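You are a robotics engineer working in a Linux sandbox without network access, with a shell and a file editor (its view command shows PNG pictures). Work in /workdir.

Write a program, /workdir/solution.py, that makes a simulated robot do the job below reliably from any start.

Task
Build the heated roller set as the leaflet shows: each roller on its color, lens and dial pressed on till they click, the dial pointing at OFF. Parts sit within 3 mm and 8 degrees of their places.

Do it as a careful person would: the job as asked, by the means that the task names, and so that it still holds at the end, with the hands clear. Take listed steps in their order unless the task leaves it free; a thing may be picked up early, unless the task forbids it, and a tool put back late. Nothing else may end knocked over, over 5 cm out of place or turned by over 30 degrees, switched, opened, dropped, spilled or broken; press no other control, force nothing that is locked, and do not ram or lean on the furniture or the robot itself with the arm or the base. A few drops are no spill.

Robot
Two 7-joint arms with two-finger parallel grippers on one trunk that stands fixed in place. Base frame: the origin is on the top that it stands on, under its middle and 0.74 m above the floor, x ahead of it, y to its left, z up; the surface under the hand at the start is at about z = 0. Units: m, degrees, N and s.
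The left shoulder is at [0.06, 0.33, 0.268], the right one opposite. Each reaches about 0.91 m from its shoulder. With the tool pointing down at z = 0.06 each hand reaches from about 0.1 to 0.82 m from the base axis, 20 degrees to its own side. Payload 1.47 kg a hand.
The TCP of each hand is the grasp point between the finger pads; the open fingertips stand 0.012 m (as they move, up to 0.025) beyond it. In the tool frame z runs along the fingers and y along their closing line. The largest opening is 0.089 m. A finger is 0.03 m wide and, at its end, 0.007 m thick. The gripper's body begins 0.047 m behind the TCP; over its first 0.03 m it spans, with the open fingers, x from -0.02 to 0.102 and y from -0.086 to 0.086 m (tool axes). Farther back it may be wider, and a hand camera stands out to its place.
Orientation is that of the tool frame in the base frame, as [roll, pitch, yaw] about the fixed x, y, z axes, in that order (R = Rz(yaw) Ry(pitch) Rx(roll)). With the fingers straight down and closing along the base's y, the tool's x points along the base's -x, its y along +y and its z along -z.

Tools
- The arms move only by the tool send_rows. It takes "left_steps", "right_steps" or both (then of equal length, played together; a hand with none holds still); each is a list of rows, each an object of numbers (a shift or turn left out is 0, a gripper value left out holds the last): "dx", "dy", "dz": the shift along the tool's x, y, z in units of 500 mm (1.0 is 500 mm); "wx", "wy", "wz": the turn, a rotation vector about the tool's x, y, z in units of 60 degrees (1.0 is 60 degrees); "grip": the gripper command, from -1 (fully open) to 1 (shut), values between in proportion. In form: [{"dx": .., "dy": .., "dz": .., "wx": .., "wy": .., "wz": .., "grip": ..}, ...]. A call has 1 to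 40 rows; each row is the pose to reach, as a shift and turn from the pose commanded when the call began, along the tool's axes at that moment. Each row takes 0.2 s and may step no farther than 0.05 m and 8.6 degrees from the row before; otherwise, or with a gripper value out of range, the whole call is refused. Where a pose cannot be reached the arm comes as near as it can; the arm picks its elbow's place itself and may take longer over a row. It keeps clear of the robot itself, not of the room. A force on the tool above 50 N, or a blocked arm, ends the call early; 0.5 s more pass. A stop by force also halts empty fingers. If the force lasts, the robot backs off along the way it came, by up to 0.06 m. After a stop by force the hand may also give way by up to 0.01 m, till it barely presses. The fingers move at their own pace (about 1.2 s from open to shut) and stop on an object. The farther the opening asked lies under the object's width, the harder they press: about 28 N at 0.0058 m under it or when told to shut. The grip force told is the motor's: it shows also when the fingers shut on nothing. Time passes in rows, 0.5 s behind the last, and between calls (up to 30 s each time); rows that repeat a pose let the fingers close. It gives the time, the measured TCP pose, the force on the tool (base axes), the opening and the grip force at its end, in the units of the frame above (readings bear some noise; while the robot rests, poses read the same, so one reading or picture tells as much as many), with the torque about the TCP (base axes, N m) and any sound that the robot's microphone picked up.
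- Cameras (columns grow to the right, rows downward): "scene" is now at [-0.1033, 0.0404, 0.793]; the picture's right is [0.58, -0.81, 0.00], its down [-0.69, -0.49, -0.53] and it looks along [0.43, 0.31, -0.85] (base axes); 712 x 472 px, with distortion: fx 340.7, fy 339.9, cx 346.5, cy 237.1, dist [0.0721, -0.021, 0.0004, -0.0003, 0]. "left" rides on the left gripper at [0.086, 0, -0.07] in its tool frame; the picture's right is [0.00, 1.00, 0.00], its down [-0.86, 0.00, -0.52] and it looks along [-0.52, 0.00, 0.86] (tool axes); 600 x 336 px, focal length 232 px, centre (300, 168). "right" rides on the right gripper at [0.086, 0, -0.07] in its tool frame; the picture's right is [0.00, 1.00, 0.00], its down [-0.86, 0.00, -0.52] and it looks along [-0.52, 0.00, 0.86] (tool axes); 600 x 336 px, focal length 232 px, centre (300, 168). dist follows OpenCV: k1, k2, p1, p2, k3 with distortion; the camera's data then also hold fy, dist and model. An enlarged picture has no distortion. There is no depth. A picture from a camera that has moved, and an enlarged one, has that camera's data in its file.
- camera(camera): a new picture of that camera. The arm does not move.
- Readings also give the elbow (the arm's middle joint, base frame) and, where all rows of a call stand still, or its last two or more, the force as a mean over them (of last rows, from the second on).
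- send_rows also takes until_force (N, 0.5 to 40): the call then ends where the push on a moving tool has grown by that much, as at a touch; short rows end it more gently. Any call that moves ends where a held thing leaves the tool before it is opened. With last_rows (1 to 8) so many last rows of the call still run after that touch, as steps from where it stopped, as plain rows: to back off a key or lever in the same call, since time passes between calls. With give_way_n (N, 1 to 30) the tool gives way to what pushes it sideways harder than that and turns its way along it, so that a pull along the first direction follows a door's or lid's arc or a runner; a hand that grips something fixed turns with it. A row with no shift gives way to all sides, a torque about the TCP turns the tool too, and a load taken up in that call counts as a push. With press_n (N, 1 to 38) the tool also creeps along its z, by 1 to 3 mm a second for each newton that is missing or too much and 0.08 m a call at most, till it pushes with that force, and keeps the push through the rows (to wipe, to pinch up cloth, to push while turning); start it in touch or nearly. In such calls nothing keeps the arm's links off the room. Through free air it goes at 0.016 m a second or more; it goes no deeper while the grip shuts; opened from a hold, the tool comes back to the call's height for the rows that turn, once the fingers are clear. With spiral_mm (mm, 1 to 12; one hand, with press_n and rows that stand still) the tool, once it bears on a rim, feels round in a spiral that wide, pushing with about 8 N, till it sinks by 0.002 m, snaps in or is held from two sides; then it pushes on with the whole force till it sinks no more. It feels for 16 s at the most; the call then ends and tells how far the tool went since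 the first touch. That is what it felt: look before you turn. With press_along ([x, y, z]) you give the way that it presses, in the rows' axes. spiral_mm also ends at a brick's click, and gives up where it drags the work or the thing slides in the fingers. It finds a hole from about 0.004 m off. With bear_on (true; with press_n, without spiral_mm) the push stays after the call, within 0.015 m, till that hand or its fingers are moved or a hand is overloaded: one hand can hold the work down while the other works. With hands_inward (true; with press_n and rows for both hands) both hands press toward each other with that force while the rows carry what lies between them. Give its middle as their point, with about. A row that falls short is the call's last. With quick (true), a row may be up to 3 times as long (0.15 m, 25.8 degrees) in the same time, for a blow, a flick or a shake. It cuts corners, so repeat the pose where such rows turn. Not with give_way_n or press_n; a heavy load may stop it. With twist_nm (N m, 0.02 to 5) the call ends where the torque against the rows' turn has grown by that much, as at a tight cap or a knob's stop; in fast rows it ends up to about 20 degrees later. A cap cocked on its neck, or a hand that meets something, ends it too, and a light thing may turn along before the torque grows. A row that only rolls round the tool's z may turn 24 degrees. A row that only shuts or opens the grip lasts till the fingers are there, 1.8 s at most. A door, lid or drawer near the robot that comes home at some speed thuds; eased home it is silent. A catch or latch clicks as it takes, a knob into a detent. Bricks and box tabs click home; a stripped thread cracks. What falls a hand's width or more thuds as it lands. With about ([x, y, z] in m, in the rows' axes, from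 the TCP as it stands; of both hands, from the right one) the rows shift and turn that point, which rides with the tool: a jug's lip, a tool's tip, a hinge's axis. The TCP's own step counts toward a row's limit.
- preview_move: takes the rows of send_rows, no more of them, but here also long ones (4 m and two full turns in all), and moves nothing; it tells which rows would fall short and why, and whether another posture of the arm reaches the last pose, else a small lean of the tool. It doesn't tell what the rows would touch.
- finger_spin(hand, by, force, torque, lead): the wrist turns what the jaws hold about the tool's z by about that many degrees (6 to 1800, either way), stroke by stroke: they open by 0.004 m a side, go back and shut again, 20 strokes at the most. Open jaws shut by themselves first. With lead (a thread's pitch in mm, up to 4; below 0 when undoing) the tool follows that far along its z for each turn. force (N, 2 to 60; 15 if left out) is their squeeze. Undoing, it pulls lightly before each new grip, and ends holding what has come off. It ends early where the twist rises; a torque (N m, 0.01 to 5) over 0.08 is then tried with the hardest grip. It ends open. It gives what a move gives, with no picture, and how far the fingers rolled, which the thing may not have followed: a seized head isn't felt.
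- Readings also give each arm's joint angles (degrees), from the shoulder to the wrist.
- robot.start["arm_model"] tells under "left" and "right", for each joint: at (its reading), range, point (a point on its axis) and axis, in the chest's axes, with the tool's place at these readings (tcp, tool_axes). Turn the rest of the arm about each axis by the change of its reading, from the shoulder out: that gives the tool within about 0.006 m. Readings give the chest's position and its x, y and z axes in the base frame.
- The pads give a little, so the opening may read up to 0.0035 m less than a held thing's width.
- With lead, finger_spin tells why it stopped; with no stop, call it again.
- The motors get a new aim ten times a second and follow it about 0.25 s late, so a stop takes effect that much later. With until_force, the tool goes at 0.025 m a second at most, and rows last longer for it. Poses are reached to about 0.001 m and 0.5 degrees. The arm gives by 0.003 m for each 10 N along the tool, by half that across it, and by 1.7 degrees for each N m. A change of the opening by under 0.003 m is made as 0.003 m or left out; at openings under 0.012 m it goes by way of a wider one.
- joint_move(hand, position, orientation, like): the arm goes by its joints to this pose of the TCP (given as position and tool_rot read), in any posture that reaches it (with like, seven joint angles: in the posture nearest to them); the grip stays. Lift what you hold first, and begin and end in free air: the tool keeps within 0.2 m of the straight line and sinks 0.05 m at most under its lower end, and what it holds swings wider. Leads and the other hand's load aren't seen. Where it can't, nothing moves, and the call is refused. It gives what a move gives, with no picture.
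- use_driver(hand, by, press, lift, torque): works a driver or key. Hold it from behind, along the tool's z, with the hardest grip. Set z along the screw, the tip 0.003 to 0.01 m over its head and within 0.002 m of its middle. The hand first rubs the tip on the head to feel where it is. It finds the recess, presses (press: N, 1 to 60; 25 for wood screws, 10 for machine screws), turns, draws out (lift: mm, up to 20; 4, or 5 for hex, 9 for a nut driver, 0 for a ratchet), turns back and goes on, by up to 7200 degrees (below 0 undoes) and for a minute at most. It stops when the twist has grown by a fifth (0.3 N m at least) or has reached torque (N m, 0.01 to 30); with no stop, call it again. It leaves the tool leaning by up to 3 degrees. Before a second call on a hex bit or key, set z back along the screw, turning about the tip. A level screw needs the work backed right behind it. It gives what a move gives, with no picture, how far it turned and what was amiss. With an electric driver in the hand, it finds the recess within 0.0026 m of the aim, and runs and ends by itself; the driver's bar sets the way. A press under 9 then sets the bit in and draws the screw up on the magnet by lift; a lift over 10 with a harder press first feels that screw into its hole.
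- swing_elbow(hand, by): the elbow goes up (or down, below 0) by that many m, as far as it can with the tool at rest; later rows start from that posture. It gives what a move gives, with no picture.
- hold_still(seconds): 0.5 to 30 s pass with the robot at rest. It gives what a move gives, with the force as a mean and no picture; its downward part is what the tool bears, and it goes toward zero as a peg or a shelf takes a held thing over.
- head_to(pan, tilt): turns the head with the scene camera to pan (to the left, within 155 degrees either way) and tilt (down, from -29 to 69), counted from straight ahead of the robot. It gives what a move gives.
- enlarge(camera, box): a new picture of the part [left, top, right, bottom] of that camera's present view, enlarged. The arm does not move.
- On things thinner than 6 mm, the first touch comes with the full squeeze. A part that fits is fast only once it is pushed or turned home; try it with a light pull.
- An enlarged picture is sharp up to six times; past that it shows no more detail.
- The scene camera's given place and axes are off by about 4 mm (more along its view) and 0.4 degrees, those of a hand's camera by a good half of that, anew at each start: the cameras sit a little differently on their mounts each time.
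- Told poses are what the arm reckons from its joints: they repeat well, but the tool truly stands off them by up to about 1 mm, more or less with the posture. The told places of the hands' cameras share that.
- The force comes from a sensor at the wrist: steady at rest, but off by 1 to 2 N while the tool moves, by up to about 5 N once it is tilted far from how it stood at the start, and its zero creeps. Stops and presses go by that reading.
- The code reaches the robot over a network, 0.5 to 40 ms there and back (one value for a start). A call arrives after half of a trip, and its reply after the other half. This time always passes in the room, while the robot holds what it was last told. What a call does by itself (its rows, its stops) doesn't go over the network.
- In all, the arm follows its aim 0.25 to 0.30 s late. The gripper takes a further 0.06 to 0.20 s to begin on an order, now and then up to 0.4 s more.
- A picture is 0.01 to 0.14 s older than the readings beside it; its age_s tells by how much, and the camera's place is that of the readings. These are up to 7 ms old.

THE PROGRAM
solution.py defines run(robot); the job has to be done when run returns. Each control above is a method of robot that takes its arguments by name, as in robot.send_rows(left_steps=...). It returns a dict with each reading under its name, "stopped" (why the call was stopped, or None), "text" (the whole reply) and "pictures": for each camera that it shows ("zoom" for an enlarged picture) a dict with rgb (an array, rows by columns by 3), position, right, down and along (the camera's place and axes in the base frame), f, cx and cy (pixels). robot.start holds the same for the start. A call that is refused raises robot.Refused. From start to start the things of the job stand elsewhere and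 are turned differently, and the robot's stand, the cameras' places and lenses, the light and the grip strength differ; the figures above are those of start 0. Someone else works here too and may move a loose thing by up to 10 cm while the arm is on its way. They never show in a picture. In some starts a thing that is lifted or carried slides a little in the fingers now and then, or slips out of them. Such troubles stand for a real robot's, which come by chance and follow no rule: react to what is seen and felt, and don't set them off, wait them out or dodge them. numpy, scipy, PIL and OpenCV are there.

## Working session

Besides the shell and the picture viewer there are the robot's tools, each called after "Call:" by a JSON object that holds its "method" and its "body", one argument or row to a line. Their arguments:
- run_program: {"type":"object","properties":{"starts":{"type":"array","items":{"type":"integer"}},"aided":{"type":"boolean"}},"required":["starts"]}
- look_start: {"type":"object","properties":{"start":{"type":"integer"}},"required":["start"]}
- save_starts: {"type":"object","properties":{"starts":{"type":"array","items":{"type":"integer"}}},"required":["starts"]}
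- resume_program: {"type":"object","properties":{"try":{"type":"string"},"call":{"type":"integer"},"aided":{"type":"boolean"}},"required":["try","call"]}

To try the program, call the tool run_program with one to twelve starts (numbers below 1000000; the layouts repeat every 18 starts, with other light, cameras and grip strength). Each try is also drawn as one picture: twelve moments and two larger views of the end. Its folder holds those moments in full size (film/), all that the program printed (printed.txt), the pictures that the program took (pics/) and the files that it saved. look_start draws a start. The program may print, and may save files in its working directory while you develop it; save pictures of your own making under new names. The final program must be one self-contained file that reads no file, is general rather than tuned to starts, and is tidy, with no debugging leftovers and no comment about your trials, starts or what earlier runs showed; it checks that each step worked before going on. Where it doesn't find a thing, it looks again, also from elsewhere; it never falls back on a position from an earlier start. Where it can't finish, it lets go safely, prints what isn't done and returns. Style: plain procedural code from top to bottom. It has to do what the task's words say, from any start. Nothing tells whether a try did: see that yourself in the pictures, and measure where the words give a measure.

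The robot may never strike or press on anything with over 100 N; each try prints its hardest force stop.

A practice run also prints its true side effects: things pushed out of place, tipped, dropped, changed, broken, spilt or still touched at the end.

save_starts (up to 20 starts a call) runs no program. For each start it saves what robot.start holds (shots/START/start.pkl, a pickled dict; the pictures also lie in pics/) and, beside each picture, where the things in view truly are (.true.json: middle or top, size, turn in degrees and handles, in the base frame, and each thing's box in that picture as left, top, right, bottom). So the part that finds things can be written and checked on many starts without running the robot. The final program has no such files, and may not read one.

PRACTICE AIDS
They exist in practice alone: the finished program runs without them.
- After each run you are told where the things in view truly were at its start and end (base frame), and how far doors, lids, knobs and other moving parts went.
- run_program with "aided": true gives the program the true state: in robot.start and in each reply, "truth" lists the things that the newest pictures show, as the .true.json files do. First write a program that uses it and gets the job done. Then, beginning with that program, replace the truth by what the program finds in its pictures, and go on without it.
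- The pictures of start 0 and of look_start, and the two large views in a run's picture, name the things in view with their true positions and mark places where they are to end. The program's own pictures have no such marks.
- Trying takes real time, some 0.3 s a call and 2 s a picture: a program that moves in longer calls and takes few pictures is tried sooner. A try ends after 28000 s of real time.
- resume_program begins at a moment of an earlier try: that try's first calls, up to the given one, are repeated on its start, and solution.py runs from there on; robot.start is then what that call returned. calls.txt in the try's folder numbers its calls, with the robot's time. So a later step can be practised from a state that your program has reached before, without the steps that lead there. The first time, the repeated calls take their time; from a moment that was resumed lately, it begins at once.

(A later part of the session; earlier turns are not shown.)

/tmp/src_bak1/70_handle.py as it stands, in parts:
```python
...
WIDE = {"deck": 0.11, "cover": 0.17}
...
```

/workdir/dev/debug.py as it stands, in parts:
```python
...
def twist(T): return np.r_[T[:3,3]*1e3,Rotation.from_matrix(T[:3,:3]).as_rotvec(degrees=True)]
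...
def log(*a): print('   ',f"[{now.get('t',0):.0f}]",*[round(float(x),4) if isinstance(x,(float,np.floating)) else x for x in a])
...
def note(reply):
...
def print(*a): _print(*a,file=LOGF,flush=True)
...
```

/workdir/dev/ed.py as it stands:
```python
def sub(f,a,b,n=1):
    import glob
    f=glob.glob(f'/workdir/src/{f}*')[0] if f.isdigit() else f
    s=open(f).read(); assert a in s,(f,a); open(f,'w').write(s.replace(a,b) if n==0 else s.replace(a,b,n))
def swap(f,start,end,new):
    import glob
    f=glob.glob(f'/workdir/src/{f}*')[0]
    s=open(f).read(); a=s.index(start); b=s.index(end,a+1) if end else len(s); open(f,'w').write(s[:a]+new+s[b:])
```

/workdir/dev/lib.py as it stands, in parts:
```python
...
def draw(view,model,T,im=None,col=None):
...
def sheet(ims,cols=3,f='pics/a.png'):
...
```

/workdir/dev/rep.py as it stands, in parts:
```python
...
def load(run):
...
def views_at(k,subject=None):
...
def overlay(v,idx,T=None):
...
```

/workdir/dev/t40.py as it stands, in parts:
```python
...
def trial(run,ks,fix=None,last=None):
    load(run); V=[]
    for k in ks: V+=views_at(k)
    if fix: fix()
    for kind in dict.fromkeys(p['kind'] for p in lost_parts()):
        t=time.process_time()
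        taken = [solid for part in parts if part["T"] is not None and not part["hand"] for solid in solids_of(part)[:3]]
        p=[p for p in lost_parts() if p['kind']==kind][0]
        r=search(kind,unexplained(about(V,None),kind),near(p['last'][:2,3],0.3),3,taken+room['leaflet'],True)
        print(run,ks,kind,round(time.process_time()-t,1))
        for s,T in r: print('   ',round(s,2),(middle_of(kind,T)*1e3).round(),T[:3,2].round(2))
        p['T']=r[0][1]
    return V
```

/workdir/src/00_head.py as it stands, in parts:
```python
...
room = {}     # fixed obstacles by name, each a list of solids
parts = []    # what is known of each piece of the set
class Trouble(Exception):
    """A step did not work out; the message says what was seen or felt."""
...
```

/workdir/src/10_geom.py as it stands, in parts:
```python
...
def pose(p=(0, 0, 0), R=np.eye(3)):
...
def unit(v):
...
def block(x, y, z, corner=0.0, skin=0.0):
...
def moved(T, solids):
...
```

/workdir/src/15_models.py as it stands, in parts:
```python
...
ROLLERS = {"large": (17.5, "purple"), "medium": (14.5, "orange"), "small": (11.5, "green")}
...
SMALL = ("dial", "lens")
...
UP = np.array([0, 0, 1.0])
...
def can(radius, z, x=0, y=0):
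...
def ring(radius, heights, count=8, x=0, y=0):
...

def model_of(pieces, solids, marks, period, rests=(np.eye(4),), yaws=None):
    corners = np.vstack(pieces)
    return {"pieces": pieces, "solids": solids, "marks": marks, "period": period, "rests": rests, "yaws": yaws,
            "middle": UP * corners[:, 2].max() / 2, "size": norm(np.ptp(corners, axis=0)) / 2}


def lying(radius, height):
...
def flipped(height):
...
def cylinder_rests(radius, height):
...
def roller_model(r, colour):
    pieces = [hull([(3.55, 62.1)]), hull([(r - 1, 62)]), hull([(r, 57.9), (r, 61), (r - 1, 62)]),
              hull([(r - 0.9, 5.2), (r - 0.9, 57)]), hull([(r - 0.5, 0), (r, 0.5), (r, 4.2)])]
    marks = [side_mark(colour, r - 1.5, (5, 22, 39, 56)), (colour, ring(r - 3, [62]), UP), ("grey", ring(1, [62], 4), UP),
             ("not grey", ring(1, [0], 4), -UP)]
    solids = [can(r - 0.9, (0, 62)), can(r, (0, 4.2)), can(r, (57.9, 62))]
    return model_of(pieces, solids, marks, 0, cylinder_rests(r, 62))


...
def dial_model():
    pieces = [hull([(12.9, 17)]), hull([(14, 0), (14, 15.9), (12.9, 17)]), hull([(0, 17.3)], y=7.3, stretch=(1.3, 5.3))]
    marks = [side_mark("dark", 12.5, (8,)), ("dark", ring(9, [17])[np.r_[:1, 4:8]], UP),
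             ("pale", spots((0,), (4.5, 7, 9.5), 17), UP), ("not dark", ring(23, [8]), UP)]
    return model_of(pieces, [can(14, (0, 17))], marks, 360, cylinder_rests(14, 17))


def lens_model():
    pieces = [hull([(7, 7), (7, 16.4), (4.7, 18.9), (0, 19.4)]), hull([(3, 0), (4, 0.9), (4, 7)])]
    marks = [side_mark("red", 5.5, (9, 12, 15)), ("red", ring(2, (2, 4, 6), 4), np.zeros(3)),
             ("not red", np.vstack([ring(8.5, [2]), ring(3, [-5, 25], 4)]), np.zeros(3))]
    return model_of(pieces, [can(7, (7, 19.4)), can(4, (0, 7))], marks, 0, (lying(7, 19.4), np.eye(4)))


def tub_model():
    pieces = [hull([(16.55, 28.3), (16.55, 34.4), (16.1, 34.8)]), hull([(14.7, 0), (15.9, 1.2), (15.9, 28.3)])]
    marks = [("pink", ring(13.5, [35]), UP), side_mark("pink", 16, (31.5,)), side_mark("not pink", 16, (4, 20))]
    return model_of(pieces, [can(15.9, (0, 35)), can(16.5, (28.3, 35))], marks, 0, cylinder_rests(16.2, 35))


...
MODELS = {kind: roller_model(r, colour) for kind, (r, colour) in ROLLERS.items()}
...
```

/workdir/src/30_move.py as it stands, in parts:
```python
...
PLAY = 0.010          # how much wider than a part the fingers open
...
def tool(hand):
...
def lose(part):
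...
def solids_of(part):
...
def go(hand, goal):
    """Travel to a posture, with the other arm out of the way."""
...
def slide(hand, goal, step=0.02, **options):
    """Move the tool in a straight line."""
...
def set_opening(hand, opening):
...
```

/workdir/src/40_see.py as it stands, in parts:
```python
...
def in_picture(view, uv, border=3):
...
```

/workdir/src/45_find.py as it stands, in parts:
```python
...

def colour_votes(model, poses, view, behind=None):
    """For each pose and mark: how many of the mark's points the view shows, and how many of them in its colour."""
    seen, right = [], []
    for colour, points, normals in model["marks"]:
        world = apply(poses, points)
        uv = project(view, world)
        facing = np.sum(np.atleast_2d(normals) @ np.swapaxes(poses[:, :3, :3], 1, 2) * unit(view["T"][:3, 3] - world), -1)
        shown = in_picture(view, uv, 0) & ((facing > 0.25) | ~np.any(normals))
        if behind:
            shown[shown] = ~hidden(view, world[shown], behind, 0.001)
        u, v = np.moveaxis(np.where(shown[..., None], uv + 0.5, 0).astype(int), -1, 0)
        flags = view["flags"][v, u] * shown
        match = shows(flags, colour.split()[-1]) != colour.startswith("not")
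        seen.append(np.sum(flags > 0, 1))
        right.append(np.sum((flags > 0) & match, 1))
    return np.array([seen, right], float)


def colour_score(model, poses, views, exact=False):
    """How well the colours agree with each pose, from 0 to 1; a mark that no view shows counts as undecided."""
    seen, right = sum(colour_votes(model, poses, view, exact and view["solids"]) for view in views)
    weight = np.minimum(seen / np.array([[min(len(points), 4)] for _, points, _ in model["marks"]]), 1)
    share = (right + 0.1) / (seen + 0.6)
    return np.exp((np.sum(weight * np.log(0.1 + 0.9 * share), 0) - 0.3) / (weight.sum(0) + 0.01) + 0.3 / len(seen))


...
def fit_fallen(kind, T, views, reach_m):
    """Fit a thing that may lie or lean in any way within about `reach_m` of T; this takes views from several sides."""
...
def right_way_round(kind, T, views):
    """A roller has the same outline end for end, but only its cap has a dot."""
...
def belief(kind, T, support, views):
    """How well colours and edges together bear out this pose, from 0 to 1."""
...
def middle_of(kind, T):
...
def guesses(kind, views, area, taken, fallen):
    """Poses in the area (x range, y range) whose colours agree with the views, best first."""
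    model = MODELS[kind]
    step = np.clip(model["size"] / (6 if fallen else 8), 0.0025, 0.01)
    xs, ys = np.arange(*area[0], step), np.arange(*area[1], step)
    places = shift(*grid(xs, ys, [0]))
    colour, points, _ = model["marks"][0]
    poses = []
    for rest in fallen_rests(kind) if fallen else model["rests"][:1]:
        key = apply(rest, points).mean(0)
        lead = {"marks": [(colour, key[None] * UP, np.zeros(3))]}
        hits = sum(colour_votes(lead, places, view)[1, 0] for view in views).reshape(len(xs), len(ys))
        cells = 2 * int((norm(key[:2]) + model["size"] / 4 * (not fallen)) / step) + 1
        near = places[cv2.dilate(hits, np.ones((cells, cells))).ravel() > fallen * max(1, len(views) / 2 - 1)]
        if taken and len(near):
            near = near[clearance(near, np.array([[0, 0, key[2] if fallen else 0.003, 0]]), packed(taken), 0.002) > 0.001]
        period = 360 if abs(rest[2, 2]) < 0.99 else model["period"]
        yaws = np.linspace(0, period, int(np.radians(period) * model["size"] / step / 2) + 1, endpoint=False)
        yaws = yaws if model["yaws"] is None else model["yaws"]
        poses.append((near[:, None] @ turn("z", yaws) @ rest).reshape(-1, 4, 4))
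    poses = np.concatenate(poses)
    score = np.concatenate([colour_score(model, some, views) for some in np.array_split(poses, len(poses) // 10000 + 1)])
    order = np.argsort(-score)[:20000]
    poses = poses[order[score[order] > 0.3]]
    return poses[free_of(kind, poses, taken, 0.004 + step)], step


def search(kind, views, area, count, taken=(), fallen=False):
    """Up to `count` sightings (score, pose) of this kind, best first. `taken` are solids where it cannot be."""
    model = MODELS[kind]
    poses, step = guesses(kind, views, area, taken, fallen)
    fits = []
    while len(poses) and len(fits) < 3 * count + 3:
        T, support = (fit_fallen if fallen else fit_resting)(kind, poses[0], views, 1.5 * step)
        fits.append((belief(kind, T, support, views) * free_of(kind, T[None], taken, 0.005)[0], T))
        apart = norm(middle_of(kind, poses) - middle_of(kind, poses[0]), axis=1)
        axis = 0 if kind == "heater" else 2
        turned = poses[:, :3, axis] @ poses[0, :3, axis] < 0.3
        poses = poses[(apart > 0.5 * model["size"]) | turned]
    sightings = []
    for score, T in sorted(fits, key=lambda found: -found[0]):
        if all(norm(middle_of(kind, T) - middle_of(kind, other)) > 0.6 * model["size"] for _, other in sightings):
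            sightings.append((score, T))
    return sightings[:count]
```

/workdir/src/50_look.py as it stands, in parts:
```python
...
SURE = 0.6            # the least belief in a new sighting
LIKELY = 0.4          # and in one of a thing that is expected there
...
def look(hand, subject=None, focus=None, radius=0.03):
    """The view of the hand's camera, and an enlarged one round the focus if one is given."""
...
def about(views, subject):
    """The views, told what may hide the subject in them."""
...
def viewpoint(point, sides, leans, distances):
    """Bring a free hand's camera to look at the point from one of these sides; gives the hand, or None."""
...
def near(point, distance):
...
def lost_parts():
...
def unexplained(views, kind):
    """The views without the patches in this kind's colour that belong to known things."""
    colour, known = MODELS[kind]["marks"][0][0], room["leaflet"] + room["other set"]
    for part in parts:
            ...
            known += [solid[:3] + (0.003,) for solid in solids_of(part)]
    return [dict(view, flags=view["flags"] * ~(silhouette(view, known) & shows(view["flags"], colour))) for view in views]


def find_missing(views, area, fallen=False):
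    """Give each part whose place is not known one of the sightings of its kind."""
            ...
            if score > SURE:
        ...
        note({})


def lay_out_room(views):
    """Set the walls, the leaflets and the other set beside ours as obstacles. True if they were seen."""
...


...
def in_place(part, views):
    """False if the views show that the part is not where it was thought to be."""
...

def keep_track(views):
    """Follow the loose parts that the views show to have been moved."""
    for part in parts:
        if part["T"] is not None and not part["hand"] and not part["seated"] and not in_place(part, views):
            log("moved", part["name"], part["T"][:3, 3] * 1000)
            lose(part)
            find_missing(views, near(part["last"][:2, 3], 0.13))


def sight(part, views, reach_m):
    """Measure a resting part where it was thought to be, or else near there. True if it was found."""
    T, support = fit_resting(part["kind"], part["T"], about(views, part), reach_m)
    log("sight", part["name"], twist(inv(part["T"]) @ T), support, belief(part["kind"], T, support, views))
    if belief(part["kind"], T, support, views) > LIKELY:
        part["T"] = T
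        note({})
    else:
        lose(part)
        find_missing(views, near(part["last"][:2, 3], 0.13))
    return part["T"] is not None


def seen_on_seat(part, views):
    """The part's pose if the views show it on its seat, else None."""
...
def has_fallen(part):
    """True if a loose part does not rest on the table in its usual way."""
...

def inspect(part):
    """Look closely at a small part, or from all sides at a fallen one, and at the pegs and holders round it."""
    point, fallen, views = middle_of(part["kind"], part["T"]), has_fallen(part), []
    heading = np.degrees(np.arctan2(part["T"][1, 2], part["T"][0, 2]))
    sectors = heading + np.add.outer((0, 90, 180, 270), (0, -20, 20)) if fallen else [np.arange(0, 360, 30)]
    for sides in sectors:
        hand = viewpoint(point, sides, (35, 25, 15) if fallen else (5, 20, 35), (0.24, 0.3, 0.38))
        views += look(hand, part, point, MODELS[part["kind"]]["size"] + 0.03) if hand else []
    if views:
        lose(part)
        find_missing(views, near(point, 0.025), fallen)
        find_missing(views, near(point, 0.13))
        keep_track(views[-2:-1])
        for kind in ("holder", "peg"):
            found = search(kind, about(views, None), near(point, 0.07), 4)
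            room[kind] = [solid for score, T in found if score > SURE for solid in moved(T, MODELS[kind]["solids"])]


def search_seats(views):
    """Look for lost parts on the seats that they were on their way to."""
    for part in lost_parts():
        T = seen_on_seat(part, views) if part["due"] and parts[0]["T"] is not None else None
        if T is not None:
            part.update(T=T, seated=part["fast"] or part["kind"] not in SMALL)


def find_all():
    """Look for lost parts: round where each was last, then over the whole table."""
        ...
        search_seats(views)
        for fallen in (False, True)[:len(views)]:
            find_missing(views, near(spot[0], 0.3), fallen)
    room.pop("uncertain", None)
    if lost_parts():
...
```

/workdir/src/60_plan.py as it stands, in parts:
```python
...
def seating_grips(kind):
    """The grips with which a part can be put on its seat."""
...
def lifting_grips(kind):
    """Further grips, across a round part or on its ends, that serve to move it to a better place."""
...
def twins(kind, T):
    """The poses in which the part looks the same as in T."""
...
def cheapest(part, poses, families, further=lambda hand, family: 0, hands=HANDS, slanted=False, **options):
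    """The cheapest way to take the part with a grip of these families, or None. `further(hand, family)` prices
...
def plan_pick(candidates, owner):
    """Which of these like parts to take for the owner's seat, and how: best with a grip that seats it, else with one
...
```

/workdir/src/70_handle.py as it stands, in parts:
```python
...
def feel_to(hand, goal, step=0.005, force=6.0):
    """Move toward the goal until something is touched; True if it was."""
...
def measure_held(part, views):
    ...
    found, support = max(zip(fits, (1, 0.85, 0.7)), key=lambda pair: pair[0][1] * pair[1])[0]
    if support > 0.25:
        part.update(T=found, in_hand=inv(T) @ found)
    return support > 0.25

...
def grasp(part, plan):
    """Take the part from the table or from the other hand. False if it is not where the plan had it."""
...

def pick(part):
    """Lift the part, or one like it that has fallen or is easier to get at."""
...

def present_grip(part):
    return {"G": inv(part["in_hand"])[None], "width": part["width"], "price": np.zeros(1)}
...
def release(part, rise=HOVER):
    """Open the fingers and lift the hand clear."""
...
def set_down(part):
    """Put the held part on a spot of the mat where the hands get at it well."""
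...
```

View /workdir/pics/a.png

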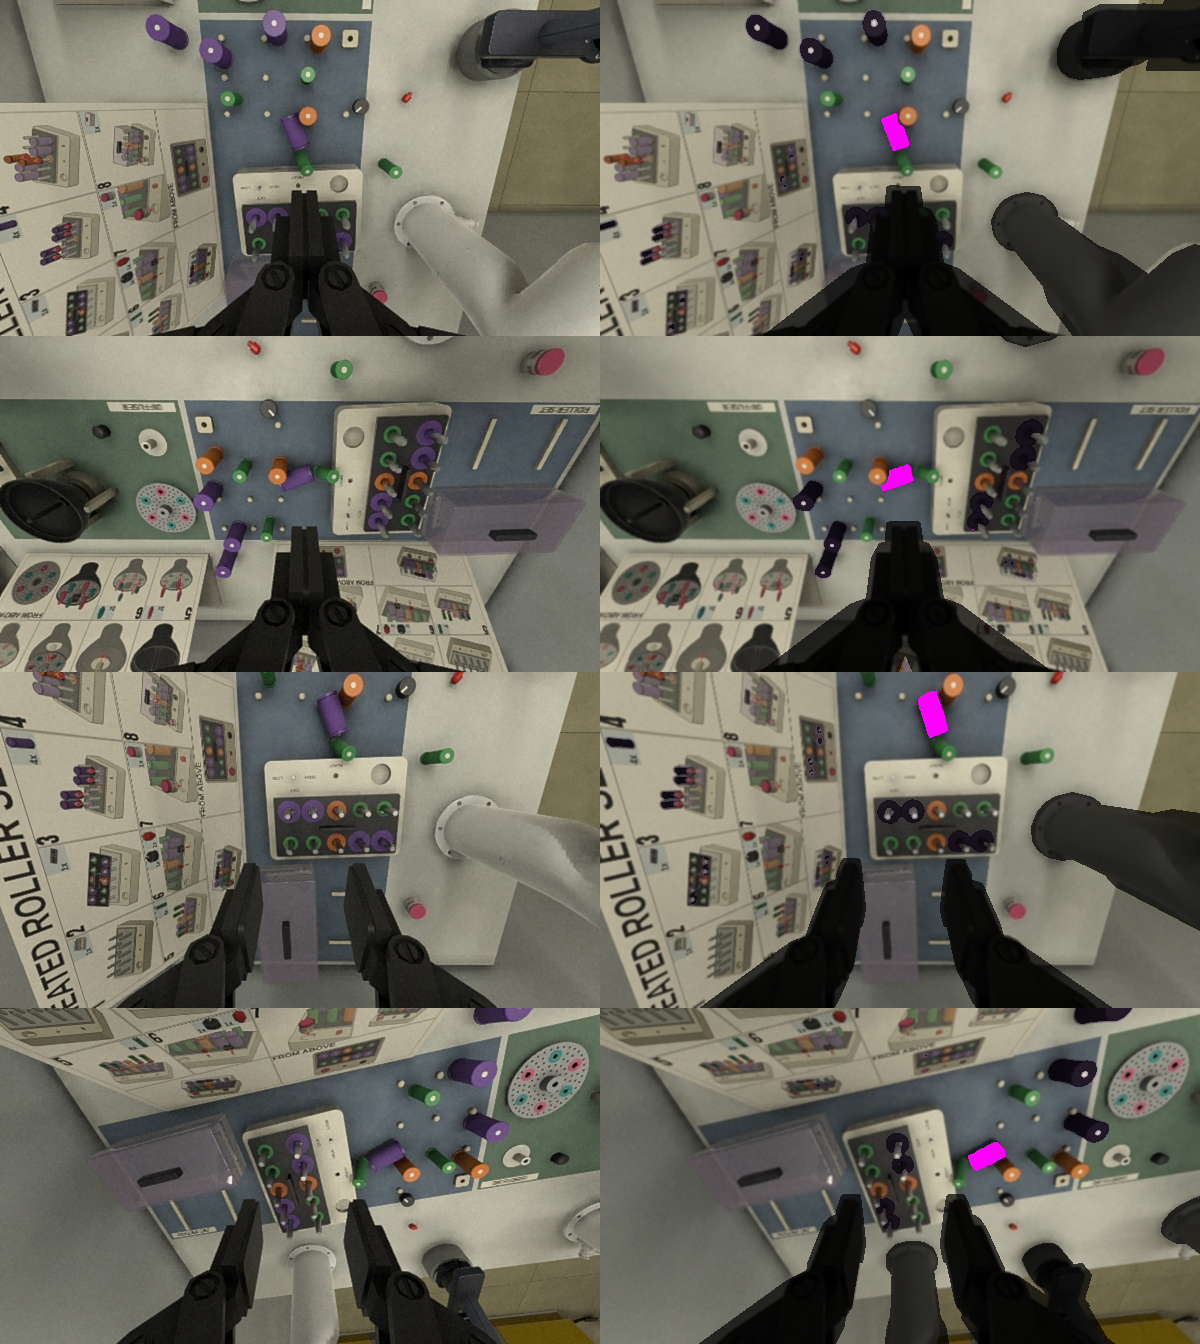

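```bash
cd /workdir && export OMP_NUM_THREADS=1 OPENBLAS_NUM_THREADS=1 && python - <<'E'
exec(open('dev/ed.py').read())
sub('15','''def model_of(pieces, solids, marks, period, rests=(np.eye(4),), yaws=None):
    corners = np.vstack(pieces)
    return {"pieces": pieces, "solids": solids, "marks": marks, "period": period, "rests": rests, "yaws": yaws,
''','''def halo(colour, radius, low, high):
    """Marks just outside a coloured cylinder, one for each end, that count where its outline passes them."""
    outward = unit(ring(1, [0], 12))
    marks = []
    for height, end in ((low, -UP), (high, UP)):
        normals = np.vstack([np.cos(a) * outward + np.sin(a) * end for a in np.radians((0, 40, 80))])
        marks.append(("round " + colour, ring(radius, [height] * 3, 12) + 0.005 * normals, normals))
    return marks


def model_of(pieces, solids, marks, period, rests=(np.eye(4),), yaws=None, halos=()):
    corners = np.vstack(pieces)
    return {"pieces": pieces, "solids": solids, "marks": marks, "period": period, "rests": rests, "yaws": yaws,
            "halos": list(halos),
''')
sub('15','cylinder_rests(r, 62))','cylinder_rests(r, 62), halos=halo(colour, r, 0, 62))')
sub('45','''    for colour, points, normals in model["marks"]:
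        world''','''    for colour, points, normals in marks_in(model, view):
        world''')
sub('45','''        shown = in_picture(view, uv, 0) & ((facing > 0.25) | ~np.any(normals))
''','''        faces = np.abs(facing) < 0.3 if colour.startswith("round") else (facing > 0.25) | ~np.any(normals)
        shown = in_picture(view, uv, 0) & faces
''')
sub('45','''colour.startswith("not")''','''(" " in colour)''')
sub('45','''for _, points, _ in model["marks"]]), 1)''','''for _, points, _ in marks_in(model, views[0])]), 1)''')
sub('45','''def colour_votes''','''def marks_in(model, view):
    """The halos count only in a view that has been cleared of other things of the same colour."""
    return model["marks"] + (model.get("halos", []) if "cleared" in view else [])


def colour_votes''')
sub('50','dict(view, flags=','dict(view, cleared=True, flags=')
E
sed -i "s/taken+room\['leaflet'\]/taken+room['leaflet']+[block((-2,2),(-2,2),(-1,0))]/" dev/t40.py
cat > /tmp/t.py <<'E'
exec(open('dev/t40.py').read())
trial('033_start11',(27,28)); trial('033_start11',(49,50));trial('033_start11',(77,78)); trial('033_start11',(89,90))
trial('033_start13',(18,19)); trial('033_start13',(28,29));trial('033_start13',(31,32)); trial('033_start13',(41,42)); V=trial('033_start13',(44,45))
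E
python /tmp/t.py
```

```text
033_start11 (27, 28) large 4.7
    0.56 [414.  10.  49.] [ 0.49  0.2  -0.85]
    0.0 [432.  -1.  10.] [ 0.13 -0.98  0.15]
033_start11 (49, 50) large 4.5
    0.84 [422.   1.  15.] [ 0.16 -0.99 -0.  ]
    0.58 [426.  -7.  53.] [-0.17 -0.23 -0.96]
    0.52 [433.  14.  41.] [-0.59  0.17 -0.79]
033_start11 (77, 78) large 4.4
    0.94 [187.  85.  20.] [ 0.01  0.98 -0.21]
    0.87 [197.  87.  48.] [ 0.1   0.99 -0.04]
    0.56 [212.  89.  89.] [-0.31 -0.45 -0.84]
033_start11 (89, 90) large 4.4
    0.93 [185.  86.  15.] [-0.09 -1.    0.03]
    0.52 [198.  82.  63.] [ 0.85 -0.11 -0.52]
    0.43 [191. 105.  51.] [-0.12 -0.09 -0.99]
033_start13 (18, 19) large 4.9
    0.28 [319. 124.  99.] [ 0.23  0.59 -0.78]
    0.0 [332. 137.  17.] [-0.32  0.94 -0.08]
    0.0 [315. 146.  44.] [ 0.41 -0.01 -0.91]
033_start13 (28, 29) large 4.9
    0.64 [330. 137.  29.] [ 0.29 -0.67 -0.69]
    0.59 [343. 146.  68.] [ 0.04 -0.58 -0.81]
    0.29 [339. 115.  34.] [-0.19  0.22 -0.96]
033_start13 (31, 32) large 4.8
    0.9 [329. 136.  20.] [-0.34  0.93 -0.11]
    0.44 [311. 142.  61.] [ 0.38  0.32 -0.87]
    0.39 [325. 114.  97.] [ 0.36  0.06 -0.93]
033_start13 (41, 42) large 4.5
    0.74 [338. 152.  46.] [-0.44 -0.06 -0.9 ]
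    0.43 [335. 155.  71.] [-0.4  -0.01 -0.92]
    0.38 [317. 175.  55.] [ 0.31 -0.63 -0.71]
033_start13 (44, 45) large 4.8
    0.79 [331. 138.  20.] [-0.41  0.9  -0.14]
    0.56 [337. 146.  47.] [-0.49  0.38 -0.78]
    0.0 [326. 122.   1.] [-0.96  0.01  0.27]
```

```bash
cd /workdir && export OMP_NUM_THREADS=1 OPENBLAS_NUM_THREADS=1 && python - <<'E'
exec(open('dev/ed.py').read())
sub('15','''    return model_of(pieces, [can(14, (0, 17))], marks, 360, cylinder_rests(14, 17))''','''    return model_of(pieces, [can(14, (0, 17))], marks, 360, cylinder_rests(14, 17), halos=halo("dark", 14, 0, 17))''')
sub('15','''marks, 0, (lying(7, 19.4), np.eye(4)))''','''marks, 0, (lying(7, 19.4), np.eye(4)),
                    halos=halo("red", 6, 0, 19))''')
sub('15','''marks, 0, cylinder_rests(16.2, 35))''','''marks, 0, cylinder_rests(16.2, 35),
                    halos=halo("pink", 16.5, 28, 35))''')
swap('50','def find_missing(','def lay_out_room','''def loose_parts():
    return [part for part in parts[1:] if part["T"] is not None and not part["hand"] and not part["seated"]]


def find_missing(views, area):
    """Give each part whose place is not known a sighting of its kind, resting in its usual way."""
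    for kind in dict.fromkeys(part["kind"] for part in lost_parts()):
        missing = [part for part in lost_parts() if part["kind"] == kind]
        taken = [solid for part in parts if part["T"] is not None and not part["hand"] for solid in solids_of(part)[:3]]
        sightings = search(kind, about(views, None), area, len(missing), taken + room["leaflet"])
        for part, (score, T) in zip(missing, sightings):
            log("found", kind, score, twist(T)) if "last" in part else 0
            if score > SURE:
                part["T"] = T
        note({})


def find_fallen(part, views, area, least):
    """Seek a lost part in whatever way it may lie. True if it was found. It may have pushed loose parts aside."""
    fixed = [other for other in parts if other["T"] is not None and (other["seated"] or other is parts[0])]
    taken = [solid for other in fixed for solid in solids_of(other)] + room["leaflet"] + [block((-2, 2), (-2, 2), (-1, -0.004))]
    for score, T in search(part["kind"], unexplained(about(views, None), part["kind"]), area, 2, taken, True)[:1]:
        log("fallen", part["kind"], score, middle_of(part["kind"], T) * 1000, T[:3, 2])
        part["T"] = T if score > least else None
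    return part["T"] is not None


''')
swap('50','def keep_track(views):','def seen_on_seat','''def keep_track(views):
    """Follow the loose things that the views show to have been moved."""
    for part in parts[:1] * (parts[0]["T"] is not None) + loose_parts():
        if not in_place(part, views):
            log("moved", part["name"], part["T"][:3, 3] * 1000)
            lose(part)
            find_missing(views, near(part["last"][:2, 3], 0.13))


def sight(part, views, reach_m, method=fit_resting):
    """Measure a resting part where it was thought to be, or else near there."""
    T, support = method(part["kind"], part["T"], about(views, part), reach_m)
    log("sight", part["name"], twist(inv(part["T"]) @ T), support, belief(part["kind"], T, support, views))
    if belief(part["kind"], T, support, views) > LIKELY:
        part["T"] = T
        note({})
    else:
        lose(part)
        find_missing(views, near(part["last"][:2, 3], 0.13))


''')
swap('50','def inspect(part):','def search_seats','''def inspect(part):
    """Look closely at a small part, or from all sides at a fallen one, and at what is round it."""
    point, fallen, views = middle_of(part["kind"], part["T"]), has_fallen(part), []
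    heading = np.degrees(np.arctan2(part["T"][1, 2], part["T"][0, 2]))
    sectors = heading + np.add.outer((0, 90, 180, 270), (0, -20, 20)) if fallen else [np.arange(0, 360, 30)]
    for sides in sectors:
        hand = viewpoint(point, sides, (35, 25, 15) if fallen else (5, 20, 35), (0.24, 0.3, 0.38))
        views += look(hand, part, point, MODELS[part["kind"]]["size"] + 0.03) if hand else []
    if not views:
        return
    lose(part)
    if not fallen:
        find_missing(views, near(point, 0.025))
    elif find_fallen(part, views, near(point, 0.045), SURE):
        for other in loose_parts():
            if other is not part and other["kind"] not in WIDE and norm(other["T"][:2, 3] - point[:2]) < 0.08:
                sight(other, views, 0.006, fit_fallen if has_fallen(other) else fit_resting)
    find_missing(views, near(point, 0.13))
    keep_track(views[-2:-1])
    for kind in ("holder", "peg"):
        found = search(kind, about(views, None), near(point, 0.07), 5)
        room[kind] = [solid for score, T in found if score > SURE for solid in moved(T, MODELS[kind]["solids"])]


''')
sub('50','''        for fallen in (False, True)[:len(views)]:
            find_missing(views, near(spot[0], 0.3), fallen)
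''','''        find_missing(views, near(spot[0], 0.3))
        for part in lost_parts():
            if len(views) > 1 and part["T"] is None and part is not parts[0] and find_fallen(part, views, near(spot[0], 0.3), LIKELY):
                inspect(part)
''')
sub('70','''    if support > 0.25:
        part.update(T=found, in_hand=inv(T) @ found)''','''    if support > 0.25:
        found = right_way_round(kind, found, views)
        part.update(T=found, in_hand=inv(T) @ found)''')
swap('70','def pick(part):','def present_grip','''def take(part, plan):
    """Take the part by this plan, and lift it."""
    hand = plan["hand"]
    set_opening(hand, plan["width"] + PLAY)
    go(hand, plan["q"])
    if not grasp(part, plan):
        raise Trouble(f"things round the {part['name']} are not as they were")
    hover = pose(plan["back"]) @ tool(hand)
    if feel_to(hand, pose(0.25 * plan["back"]) @ tool(hand), 0.005, 12):
        release(part)
        raise Trouble(f"the {part['name']} does not come free")
    slide(hand, hover)


def make_room(part):
    """Move the nearest loose neighbour of a part that neither hand can get at."""
    def distance(other):
        return norm(middle_of(other["kind"], other["T"]) - middle_of(part["kind"], part["T"])) - MODELS[other["kind"]]["size"]

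    for other in sorted(loose_parts(), key=distance):
        kind = other["kind"]
        if other is not part and distance(other) < MODELS[part["kind"]]["size"] + 0.05:
            plan = cheapest(other, twins(kind, other["T"]), seating_grips(kind) + lifting_grips(kind))
            if plan:
                take(other, plan)
                return set_down(other)
    raise Trouble(f"neither hand can get at the {part['name']}")


def pick(part):
    """Lift the part, or one like it that has fallen or is easier to get at."""
    alike = [other for other in parts if other["kind"] == part["kind"] and not other["seated"]]
    fallen = list(filter(has_fallen, alike))[:1]
    for other in fallen or alike * (part["kind"] in SMALL):
        inspect(other)
        find_all()
    plan = plan_pick(fallen, part) or plan_pick(alike, part)
    if not plan:
        return make_room(part)
    part["T"], plan["part"]["T"] = plan["part"]["T"], part["T"]
    log("plan", part["name"], plan["hand"], plan["toll"], round(plan["price"]), plan["q"].round(), twist(plan["G"]))
    take(part, plan)


''')
E
grep -n "find_missing(\|sight(" src/*.py; grep -n "def install" -A22 src/70_handle.py
```

```text
src/50_look.py:105:def find_missing(views, area):
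src/50_look.py:152:            find_missing(views, TABLE_AREA)
src/50_look.py:175:            find_missing(views, near(part["last"][:2, 3], 0.13))
src/50_look.py:178:def sight(part, views, reach_m, method=fit_resting):
src/50_look.py:187:        find_missing(views, near(part["last"][:2, 3], 0.13))
src/50_look.py:217:        find_missing(views, near(point, 0.025))
src/50_look.py:221:                sight(other, views, 0.006, fit_fallen if has_fallen(other) else fit_resting)
src/50_look.py:222:    find_missing(views, near(point, 0.13))
src/50_look.py:248:        find_missing(views, near(spot[0], 0.3))
src/70_handle.py:74:            sight(part, views, reach_m)
400:def install(part):
401-    """Do all that it takes to get one part onto its seat."""
402-    forget_failures()
403-    for _ in range(ATTEMPTS):
404-        try:
405-            find_all()
406-            if not (part["hand"] or part["seated"]):
407-                pick(part)
408-            while part["hand"]:
409-                deliver(part)
410-            if part["seated"]:
411-                return
412-        except Trouble as trouble:
413-            print(trouble)
414-            part["misses"] += 1
415-            withdraw()
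416-    raise GiveUp(f"the {part['name']} could not be seated")
417-
418-
```

```bash
cd /workdir && export OMP_NUM_THREADS=1 OPENBLAS_NUM_THREADS=1 && python - <<'E'
exec(open('dev/ed.py').read())
sub('70','''        try:
            find_all()
            if not (part["hand"] or part["seated"]):''','''        try:
            for other in parts:
                if other["hand"] and other is not part:
                    set_down(other)
            find_all()
            if not (part["hand"] or part["seated"]):''')
E
cat > /tmp/t.py <<'E'
exec(open('dev/rep.py').read())
ims=[]
for run,ks in (('033_start11',(29,31,33,35)),('033_start11',(51,53,55,57)),('033_start11',(79,81,83,85)),('033_start13',(46,48,50,52)),('033_start13',(56,58,60,62))):
    load(run); V=[]
    for k in ks: V+=views_at(k)
    i=[i for i,p in enumerate(parts) if p['kind']=='large' and p['T'] is not None and not p['seated'] and has_fallen(p)][0]; part=parts[i]
    point=middle_of('large',part['T']); lose(part); t=time.process_time()
    print(run,ks,point*1e3,find_fallen(part,V,near(point,0.045),SURE),time.process_time()-t)
    for other in loose_parts():
        if other is not part and other["kind"] not in WIDE and norm(other["T"][:2, 3] - point[:2]) < 0.08:
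            sight(other, V, 0.006, fit_fallen if has_fallen(other) else fit_resting)
    for v in V[1::2][:3]: ims.append(overlay(v,[i for i,p in enumerate(parts) if p['T'] is not None and p['kind'] in ROLLERS]))
sheet(ims,3)
E
python /tmp/t.py
```

```text
    fallen large 0.5835741183416048 [432.175   0.871  21.196] [-0.019 -0.887 -0.461]
033_start11 (29, 31, 33, 35) [425.218   5.859  37.55 ] False 15.338785479
    fallen large 0.9613162633689991 [422.476   1.289  17.015] [ 0.169 -0.985 -0.022]
033_start11 (51, 53, 55, 57) [419.199  -1.875  23.831] True 15.315494383
    fallen large 0.9464214754706151 [185.596  85.576  17.26 ] [0.105 0.994 0.011]
033_start11 (79, 81, 83, 85) [190.709  91.826  30.994] True 16.597427270000004
    sight pin tub [-0.539  2.036 -0.303  0.019 -0.061 -1.099] 0.8207792207792208 0.9886962972700235
    fallen large 0.8484727446731646 [330.147 138.879  18.389] [-0.375  0.927 -0.008]
033_start13 (46, 48, 50, 52) [336.381 141.749  27.347] True 15.600932960000002
    sight medium roller [-1.452  0.427  0.099  0.053  0.022  0.798] 0.7191011235955056 0.9493970829765827
    fallen large 0.95554519722129 [329.543 138.726  16.682] [ 0.373 -0.928  0.005]
033_start13 (56, 58, 60, 62) [330.59  135.24   17.081] True 15.372040898999998
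    sight medium roller [-1.556  0.406  0.114  0.013 -0.016 -1.691] 0.7415204678362574 0.9402513134795799
```

View /workdir/pics/a.png

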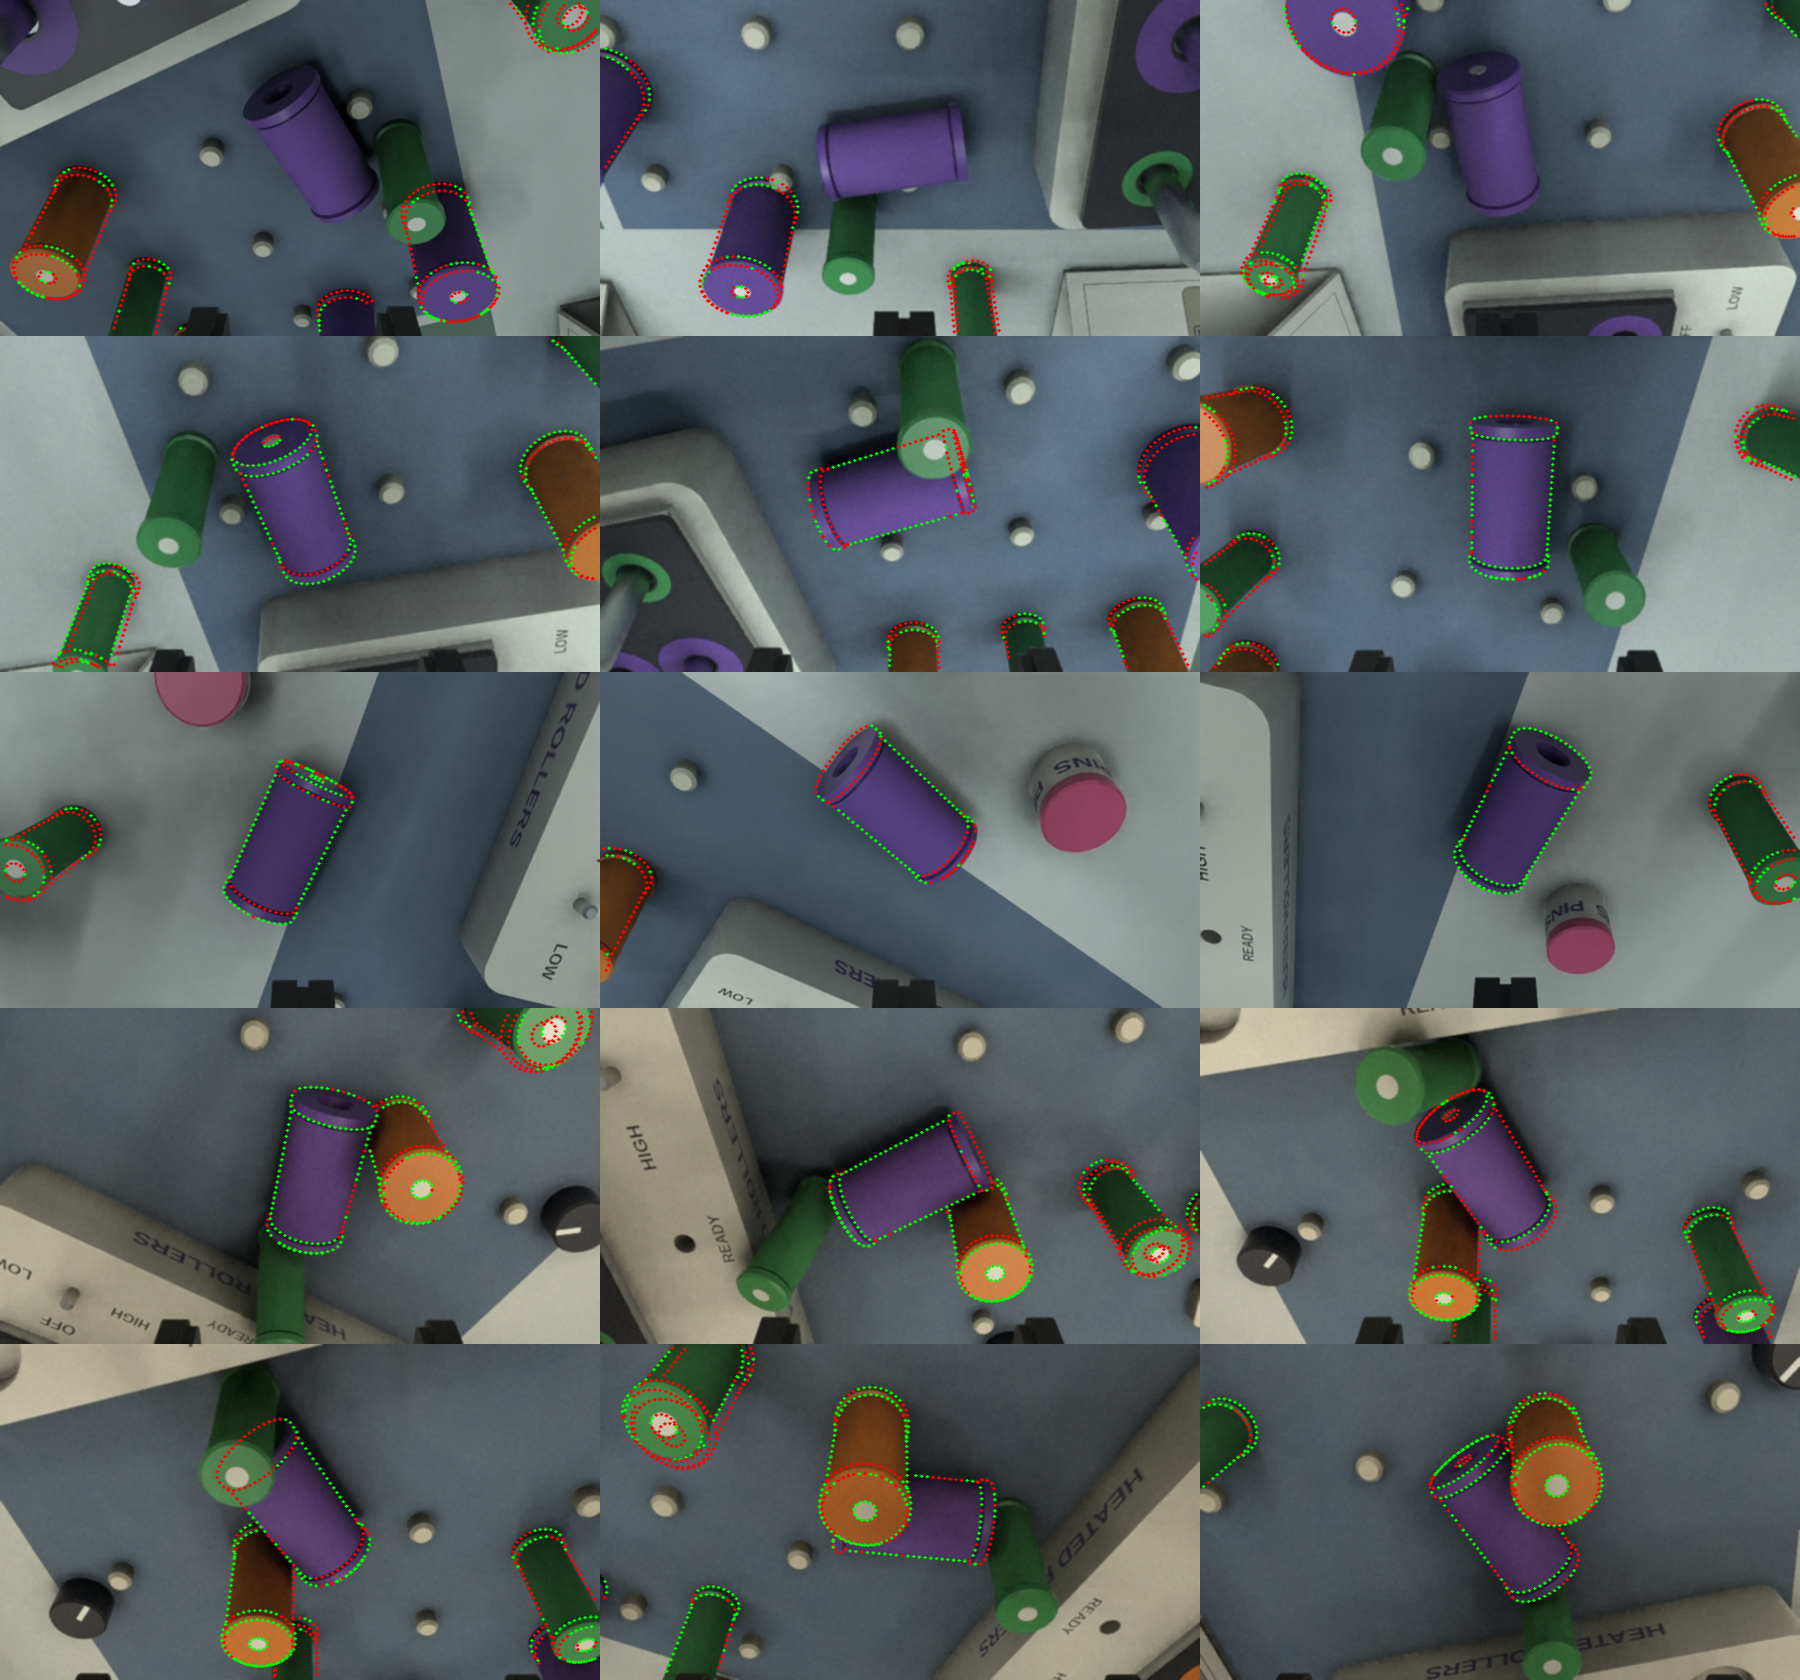

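```bash
cd /workdir && export OMP_NUM_THREADS=1 OPENBLAS_NUM_THREADS=1 && cat > /tmp/t.py <<'E'
exec(open('dev/rep.py').read())
run,ks='033_start11',(29,31,33,35)
load(run); V=[]
for k in ks: V+=views_at(k)
part=parts[3]; point=middle_of('large',part['T']); lose(part)
U=unexplained(about(V,None),'large'); M=MODELS['large']
t=time.process_time(); P,step=guesses('large',U,near(point,0.045),[],True); print(len(P),step,time.process_time()-t)
for T,s in zip(P[:8],colour_score(M,P[:8],U)): print(round(s,3),middle_of('large',T)*1e3,T[:3,2])
for T in P[:3]:
    t=time.process_time(); T,sup=fit_fallen('large',T,U,1.5*step); print('fit',middle_of('large',T)*1e3,T[:3,2],sup,belief('large',T,sup,U),time.process_time()-t)
print(sum(colour_votes(M,T[None],v,v['solids']) for v in U)[...,0])
sheet([draw(v,M,T) for v in U[1::2]],2)
E
python /tmp/t.py
```

```text
15871 0.006617742355886099 1.8842593990000003
0.891 [433.16    7.183  30.13 ] [-0.348  0.793 -0.5  ]
0.888 [426.542   0.565  30.13 ] [-0.072  0.863 -0.5  ]
0.885 [433.16    0.565  30.13 ] [-0.348  0.793 -0.5  ]
0.884 [433.16    0.565  30.13 ] [-0.072 -0.863 -0.5  ]
0.883 [426.542   0.565  30.13 ] [ 0.213 -0.84  -0.5  ]
0.88 [426.542   0.565  30.13 ] [ 0.474 -0.725 -0.5  ]
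0.868 [433.16    0.565  30.13 ] [ 0.213 -0.84  -0.5  ]
0.868 [426.542   7.183  30.13 ] [-0.072  0.863 -0.5  ]
fit [429.527   3.396  22.   ] [-0.164  0.899 -0.406] 0.2460202604920405 0.5051325301838673 1.5565904220000002
fit [429.972   3.523  18.037] [-0.193  0.976 -0.097] 0.44952893674293404 0.5609666342323849 1.5739459510000007
fit [430.      2.651  17.555] [ 0.174 -0.984 -0.025] 0.6840764331210191 0.8744663656452425 1.5761494419999993
[[154.  30.  16.   8.  82.  88.]
 [146.  14.  16.   8.  82.  88.]]
```

```bash
cd /workdir && export OMP_NUM_THREADS=1 OPENBLAS_NUM_THREADS=1 && python - <<'E'
exec(open('dev/ed.py').read())
sub('45','''    order = np.argsort(-score)[:20000]
''','''    order = np.argsort(4 * middle_of(kind, poses)[:, 2] - score)[:20000]
''')
sub('45','''        turned = poses[:, :3, axis] @ poses[0, :3, axis] < 0.3
        poses = poses[(apart > 0.5 * model["size"]) | turned]
''','''        turned = poses[:, :3, axis] @ poses[0, :3, axis] < (0.8 if fallen else 0.3)
        poses = poses[(apart > 0.5 * model["size"]) | turned]
''')
E
sed -n '/^def guesses/,$p' src/45_find.py | head -30
cat > /tmp/t.py <<'E'
exec(open('dev/rep.py').read())
for run,ks in (('033_start11',(29,31,33,35)),('033_start11',(51,53,55,57)),('033_start13',(46,48,50,52)),('033_start13',(56,58,60,62))):
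    load(run); V=[]
    for k in ks: V+=views_at(k)
    i=[i for i,p in enumerate(parts) if p['kind']=='large' and p['T'] is not None and not p['seated'] and has_fallen(p)][0]; part=parts[i]
    point=middle_of('large',part['T']); lose(part); t=time.process_time()
    print(run,ks,point*1e3,find_fallen(part,V,near(point,0.045),SURE),time.process_time()-t)
    U=unexplained(about(V,part),'large')
    for T in (part['T'],part['T']@flipped(62)): print(sum(colour_votes(MODELS['large'],T[None],v,v['solids']) for v in U)[...,0].tolist())
for run,L in (('033_start11',((27,28),(49,50),(77,78),(89,90))),('033_start13',((18,19),(28,29),(31,32),(41,42),(44,45)))):
  load(run)
  for ks in L:
    V=[v for k in ks for v in views_at(k)]; p=lost_parts()[0]; find_fallen(p,V,near(p['last'][:2,3],0.3),LIKELY)
E
python /tmp/t.py
```

```text
def guesses(kind, views, area, taken, fallen):
    """Poses in the area (x range, y range) whose colours agree with the views, best first."""
    model = MODELS[kind]
    step = np.clip(model["size"] / (6 if fallen else 8), 0.0025, 0.01)
    xs, ys = np.arange(*area[0], step), np.arange(*area[1], step)
    places = shift(*grid(xs, ys, [0]))
    colour, points, _ = model["marks"][0]
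    poses = []
    for rest in fallen_rests(kind) if fallen else model["rests"][:1]:
        key = apply(rest, points).mean(0)
        lead = {"marks": [(colour, key[None] * UP, np.zeros(3))]}
        hits = sum(colour_votes(lead, places, view)[1, 0] for view in views).reshape(len(xs), len(ys))
        cells = 2 * int((norm(key[:2]) + model["size"] / 4 * (not fallen)) / step) + 1
        near = places[cv2.dilate(hits, np.ones((cells, cells))).ravel() > fallen * max(1, len(views) / 2 - 1)]
        if taken and len(near):
            near = near[clearance(near, np.array([[0, 0, key[2] if fallen else 0.003, 0]]), packed(taken), 0.002) > 0.001]
        period = 360 if abs(rest[2, 2]) < 0.99 else model["period"]
        yaws = np.linspace(0, period, int(np.radians(period) * model["size"] / step / 2) + 1, endpoint=False)
        yaws = yaws if model["yaws"] is None else model["yaws"]
        poses.append((near[:, None] @ turn("z", yaws) @ rest).reshape(-1, 4, 4))
    poses = np.concatenate(poses)
    score = np.concatenate([colour_score(model, some, views) for some in np.array_split(poses, len(poses) // 10000 + 1)])
    order = np.argsort(4 * middle_of(kind, poses)[:, 2] - score)[:20000]
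    poses = poses[order[score[order] > 0.3]]
    return poses[free_of(kind, poses, taken, 0.004 + step)], step


def search(kind, views, area, count, taken=(), fallen=False):
    """Up to `count` sightings (score, pose) of this kind, best first. `taken` are solids where it cannot be."""
    model = MODELS[kind]
    fallen large 0.9048846422215323 [429.966   2.666  17.76 ] [ 0.173 -0.985 -0.008]
033_start11 (29, 31, 33, 35) [425.218   5.859  37.55 ] True 15.241778115
[[6.0, 13.0, 16.0, 1.0, 94.0, 88.0], [0.0, 0.0, 16.0, 1.0, 94.0, 88.0]]
[[5.0, 9.0, 1.0, 16.0, 88.0, 94.0], [0.0, 0.0, 0.0, 0.0, 88.0, 94.0]]
    fallen large 0.9601808472087158 [422.495   1.258  16.981] [ 0.169 -0.985 -0.022]
033_start11 (51, 53, 55, 57) [419.199  -1.875  23.831] True 15.060594953999999
[[10.0, 0.0, 8.0, 0.0, 94.0, 108.0], [0.0, 0.0, 8.0, 0.0, 94.0, 108.0]]
[[10.0, 0.0, 0.0, 8.0, 108.0, 94.0], [0.0, 0.0, 0.0, 0.0, 108.0, 94.0]]
    fallen large 0.8331469649372439 [329.614 139.21   17.408] [-0.367  0.93   0.017]
033_start13 (46, 48, 50, 52) [336.381 141.749  27.347] True 15.445512552000004
[[0.0, 11.0, 8.0, 0.0, 92.0, 86.0], [0.0, 0.0, 8.0, 0.0, 92.0, 86.0]]
[[0.0, 1.0, 0.0, 8.0, 86.0, 92.0], [0.0, 0.0, 0.0, 0.0, 86.0, 92.0]]
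    fallen large 0.95554519722129 [329.543 138.726  16.682] [ 0.373 -0.928  0.005]
033_start13 (56, 58, 60, 62) [330.59  135.24   17.081] True 15.802824040999994
[[6.0, 0.0, 0.0, 8.0, 86.0, 90.0], [0.0, 0.0, 0.0, 8.0, 86.0, 90.0]]
[[6.0, 16.0, 8.0, 0.0, 90.0, 86.0], [0.0, 0.0, 0.0, 0.0, 90.0, 86.0]]
    fallen large 0.7683341012489657 [432.642  -0.191   9.133] [ 0.165 -0.986 -0.017]
    fallen large 0.843848240251216 [421.849   0.639  15.218] [ 0.16  -0.987 -0.003]
    fallen large 0.9348251159559011 [186.539  84.65   19.38 ] [-0.029 -0.982  0.185]
    fallen large 0.9391011321672458 [184.179  85.309  13.743] [-0.077 -0.995  0.067]
    fallen large 0.7944282266439856 [331.111 138.766  19.64 ] [ 0.317 -0.948 -0.03 ]
    fallen large 0.753980920165126 [331.715 135.032  24.153] [-0.35   0.881 -0.318]
    fallen large 0.7906257996994993 [330.759 136.876  19.883] [-0.361  0.926 -0.115]
    fallen large 0.6726983149556286 [334.546 137.936  40.563] [-0.419  0.683 -0.598]
    fallen large 0.9042505938312048 [331.131 138.625  19.945] [ 0.493 -0.868  0.064]
```

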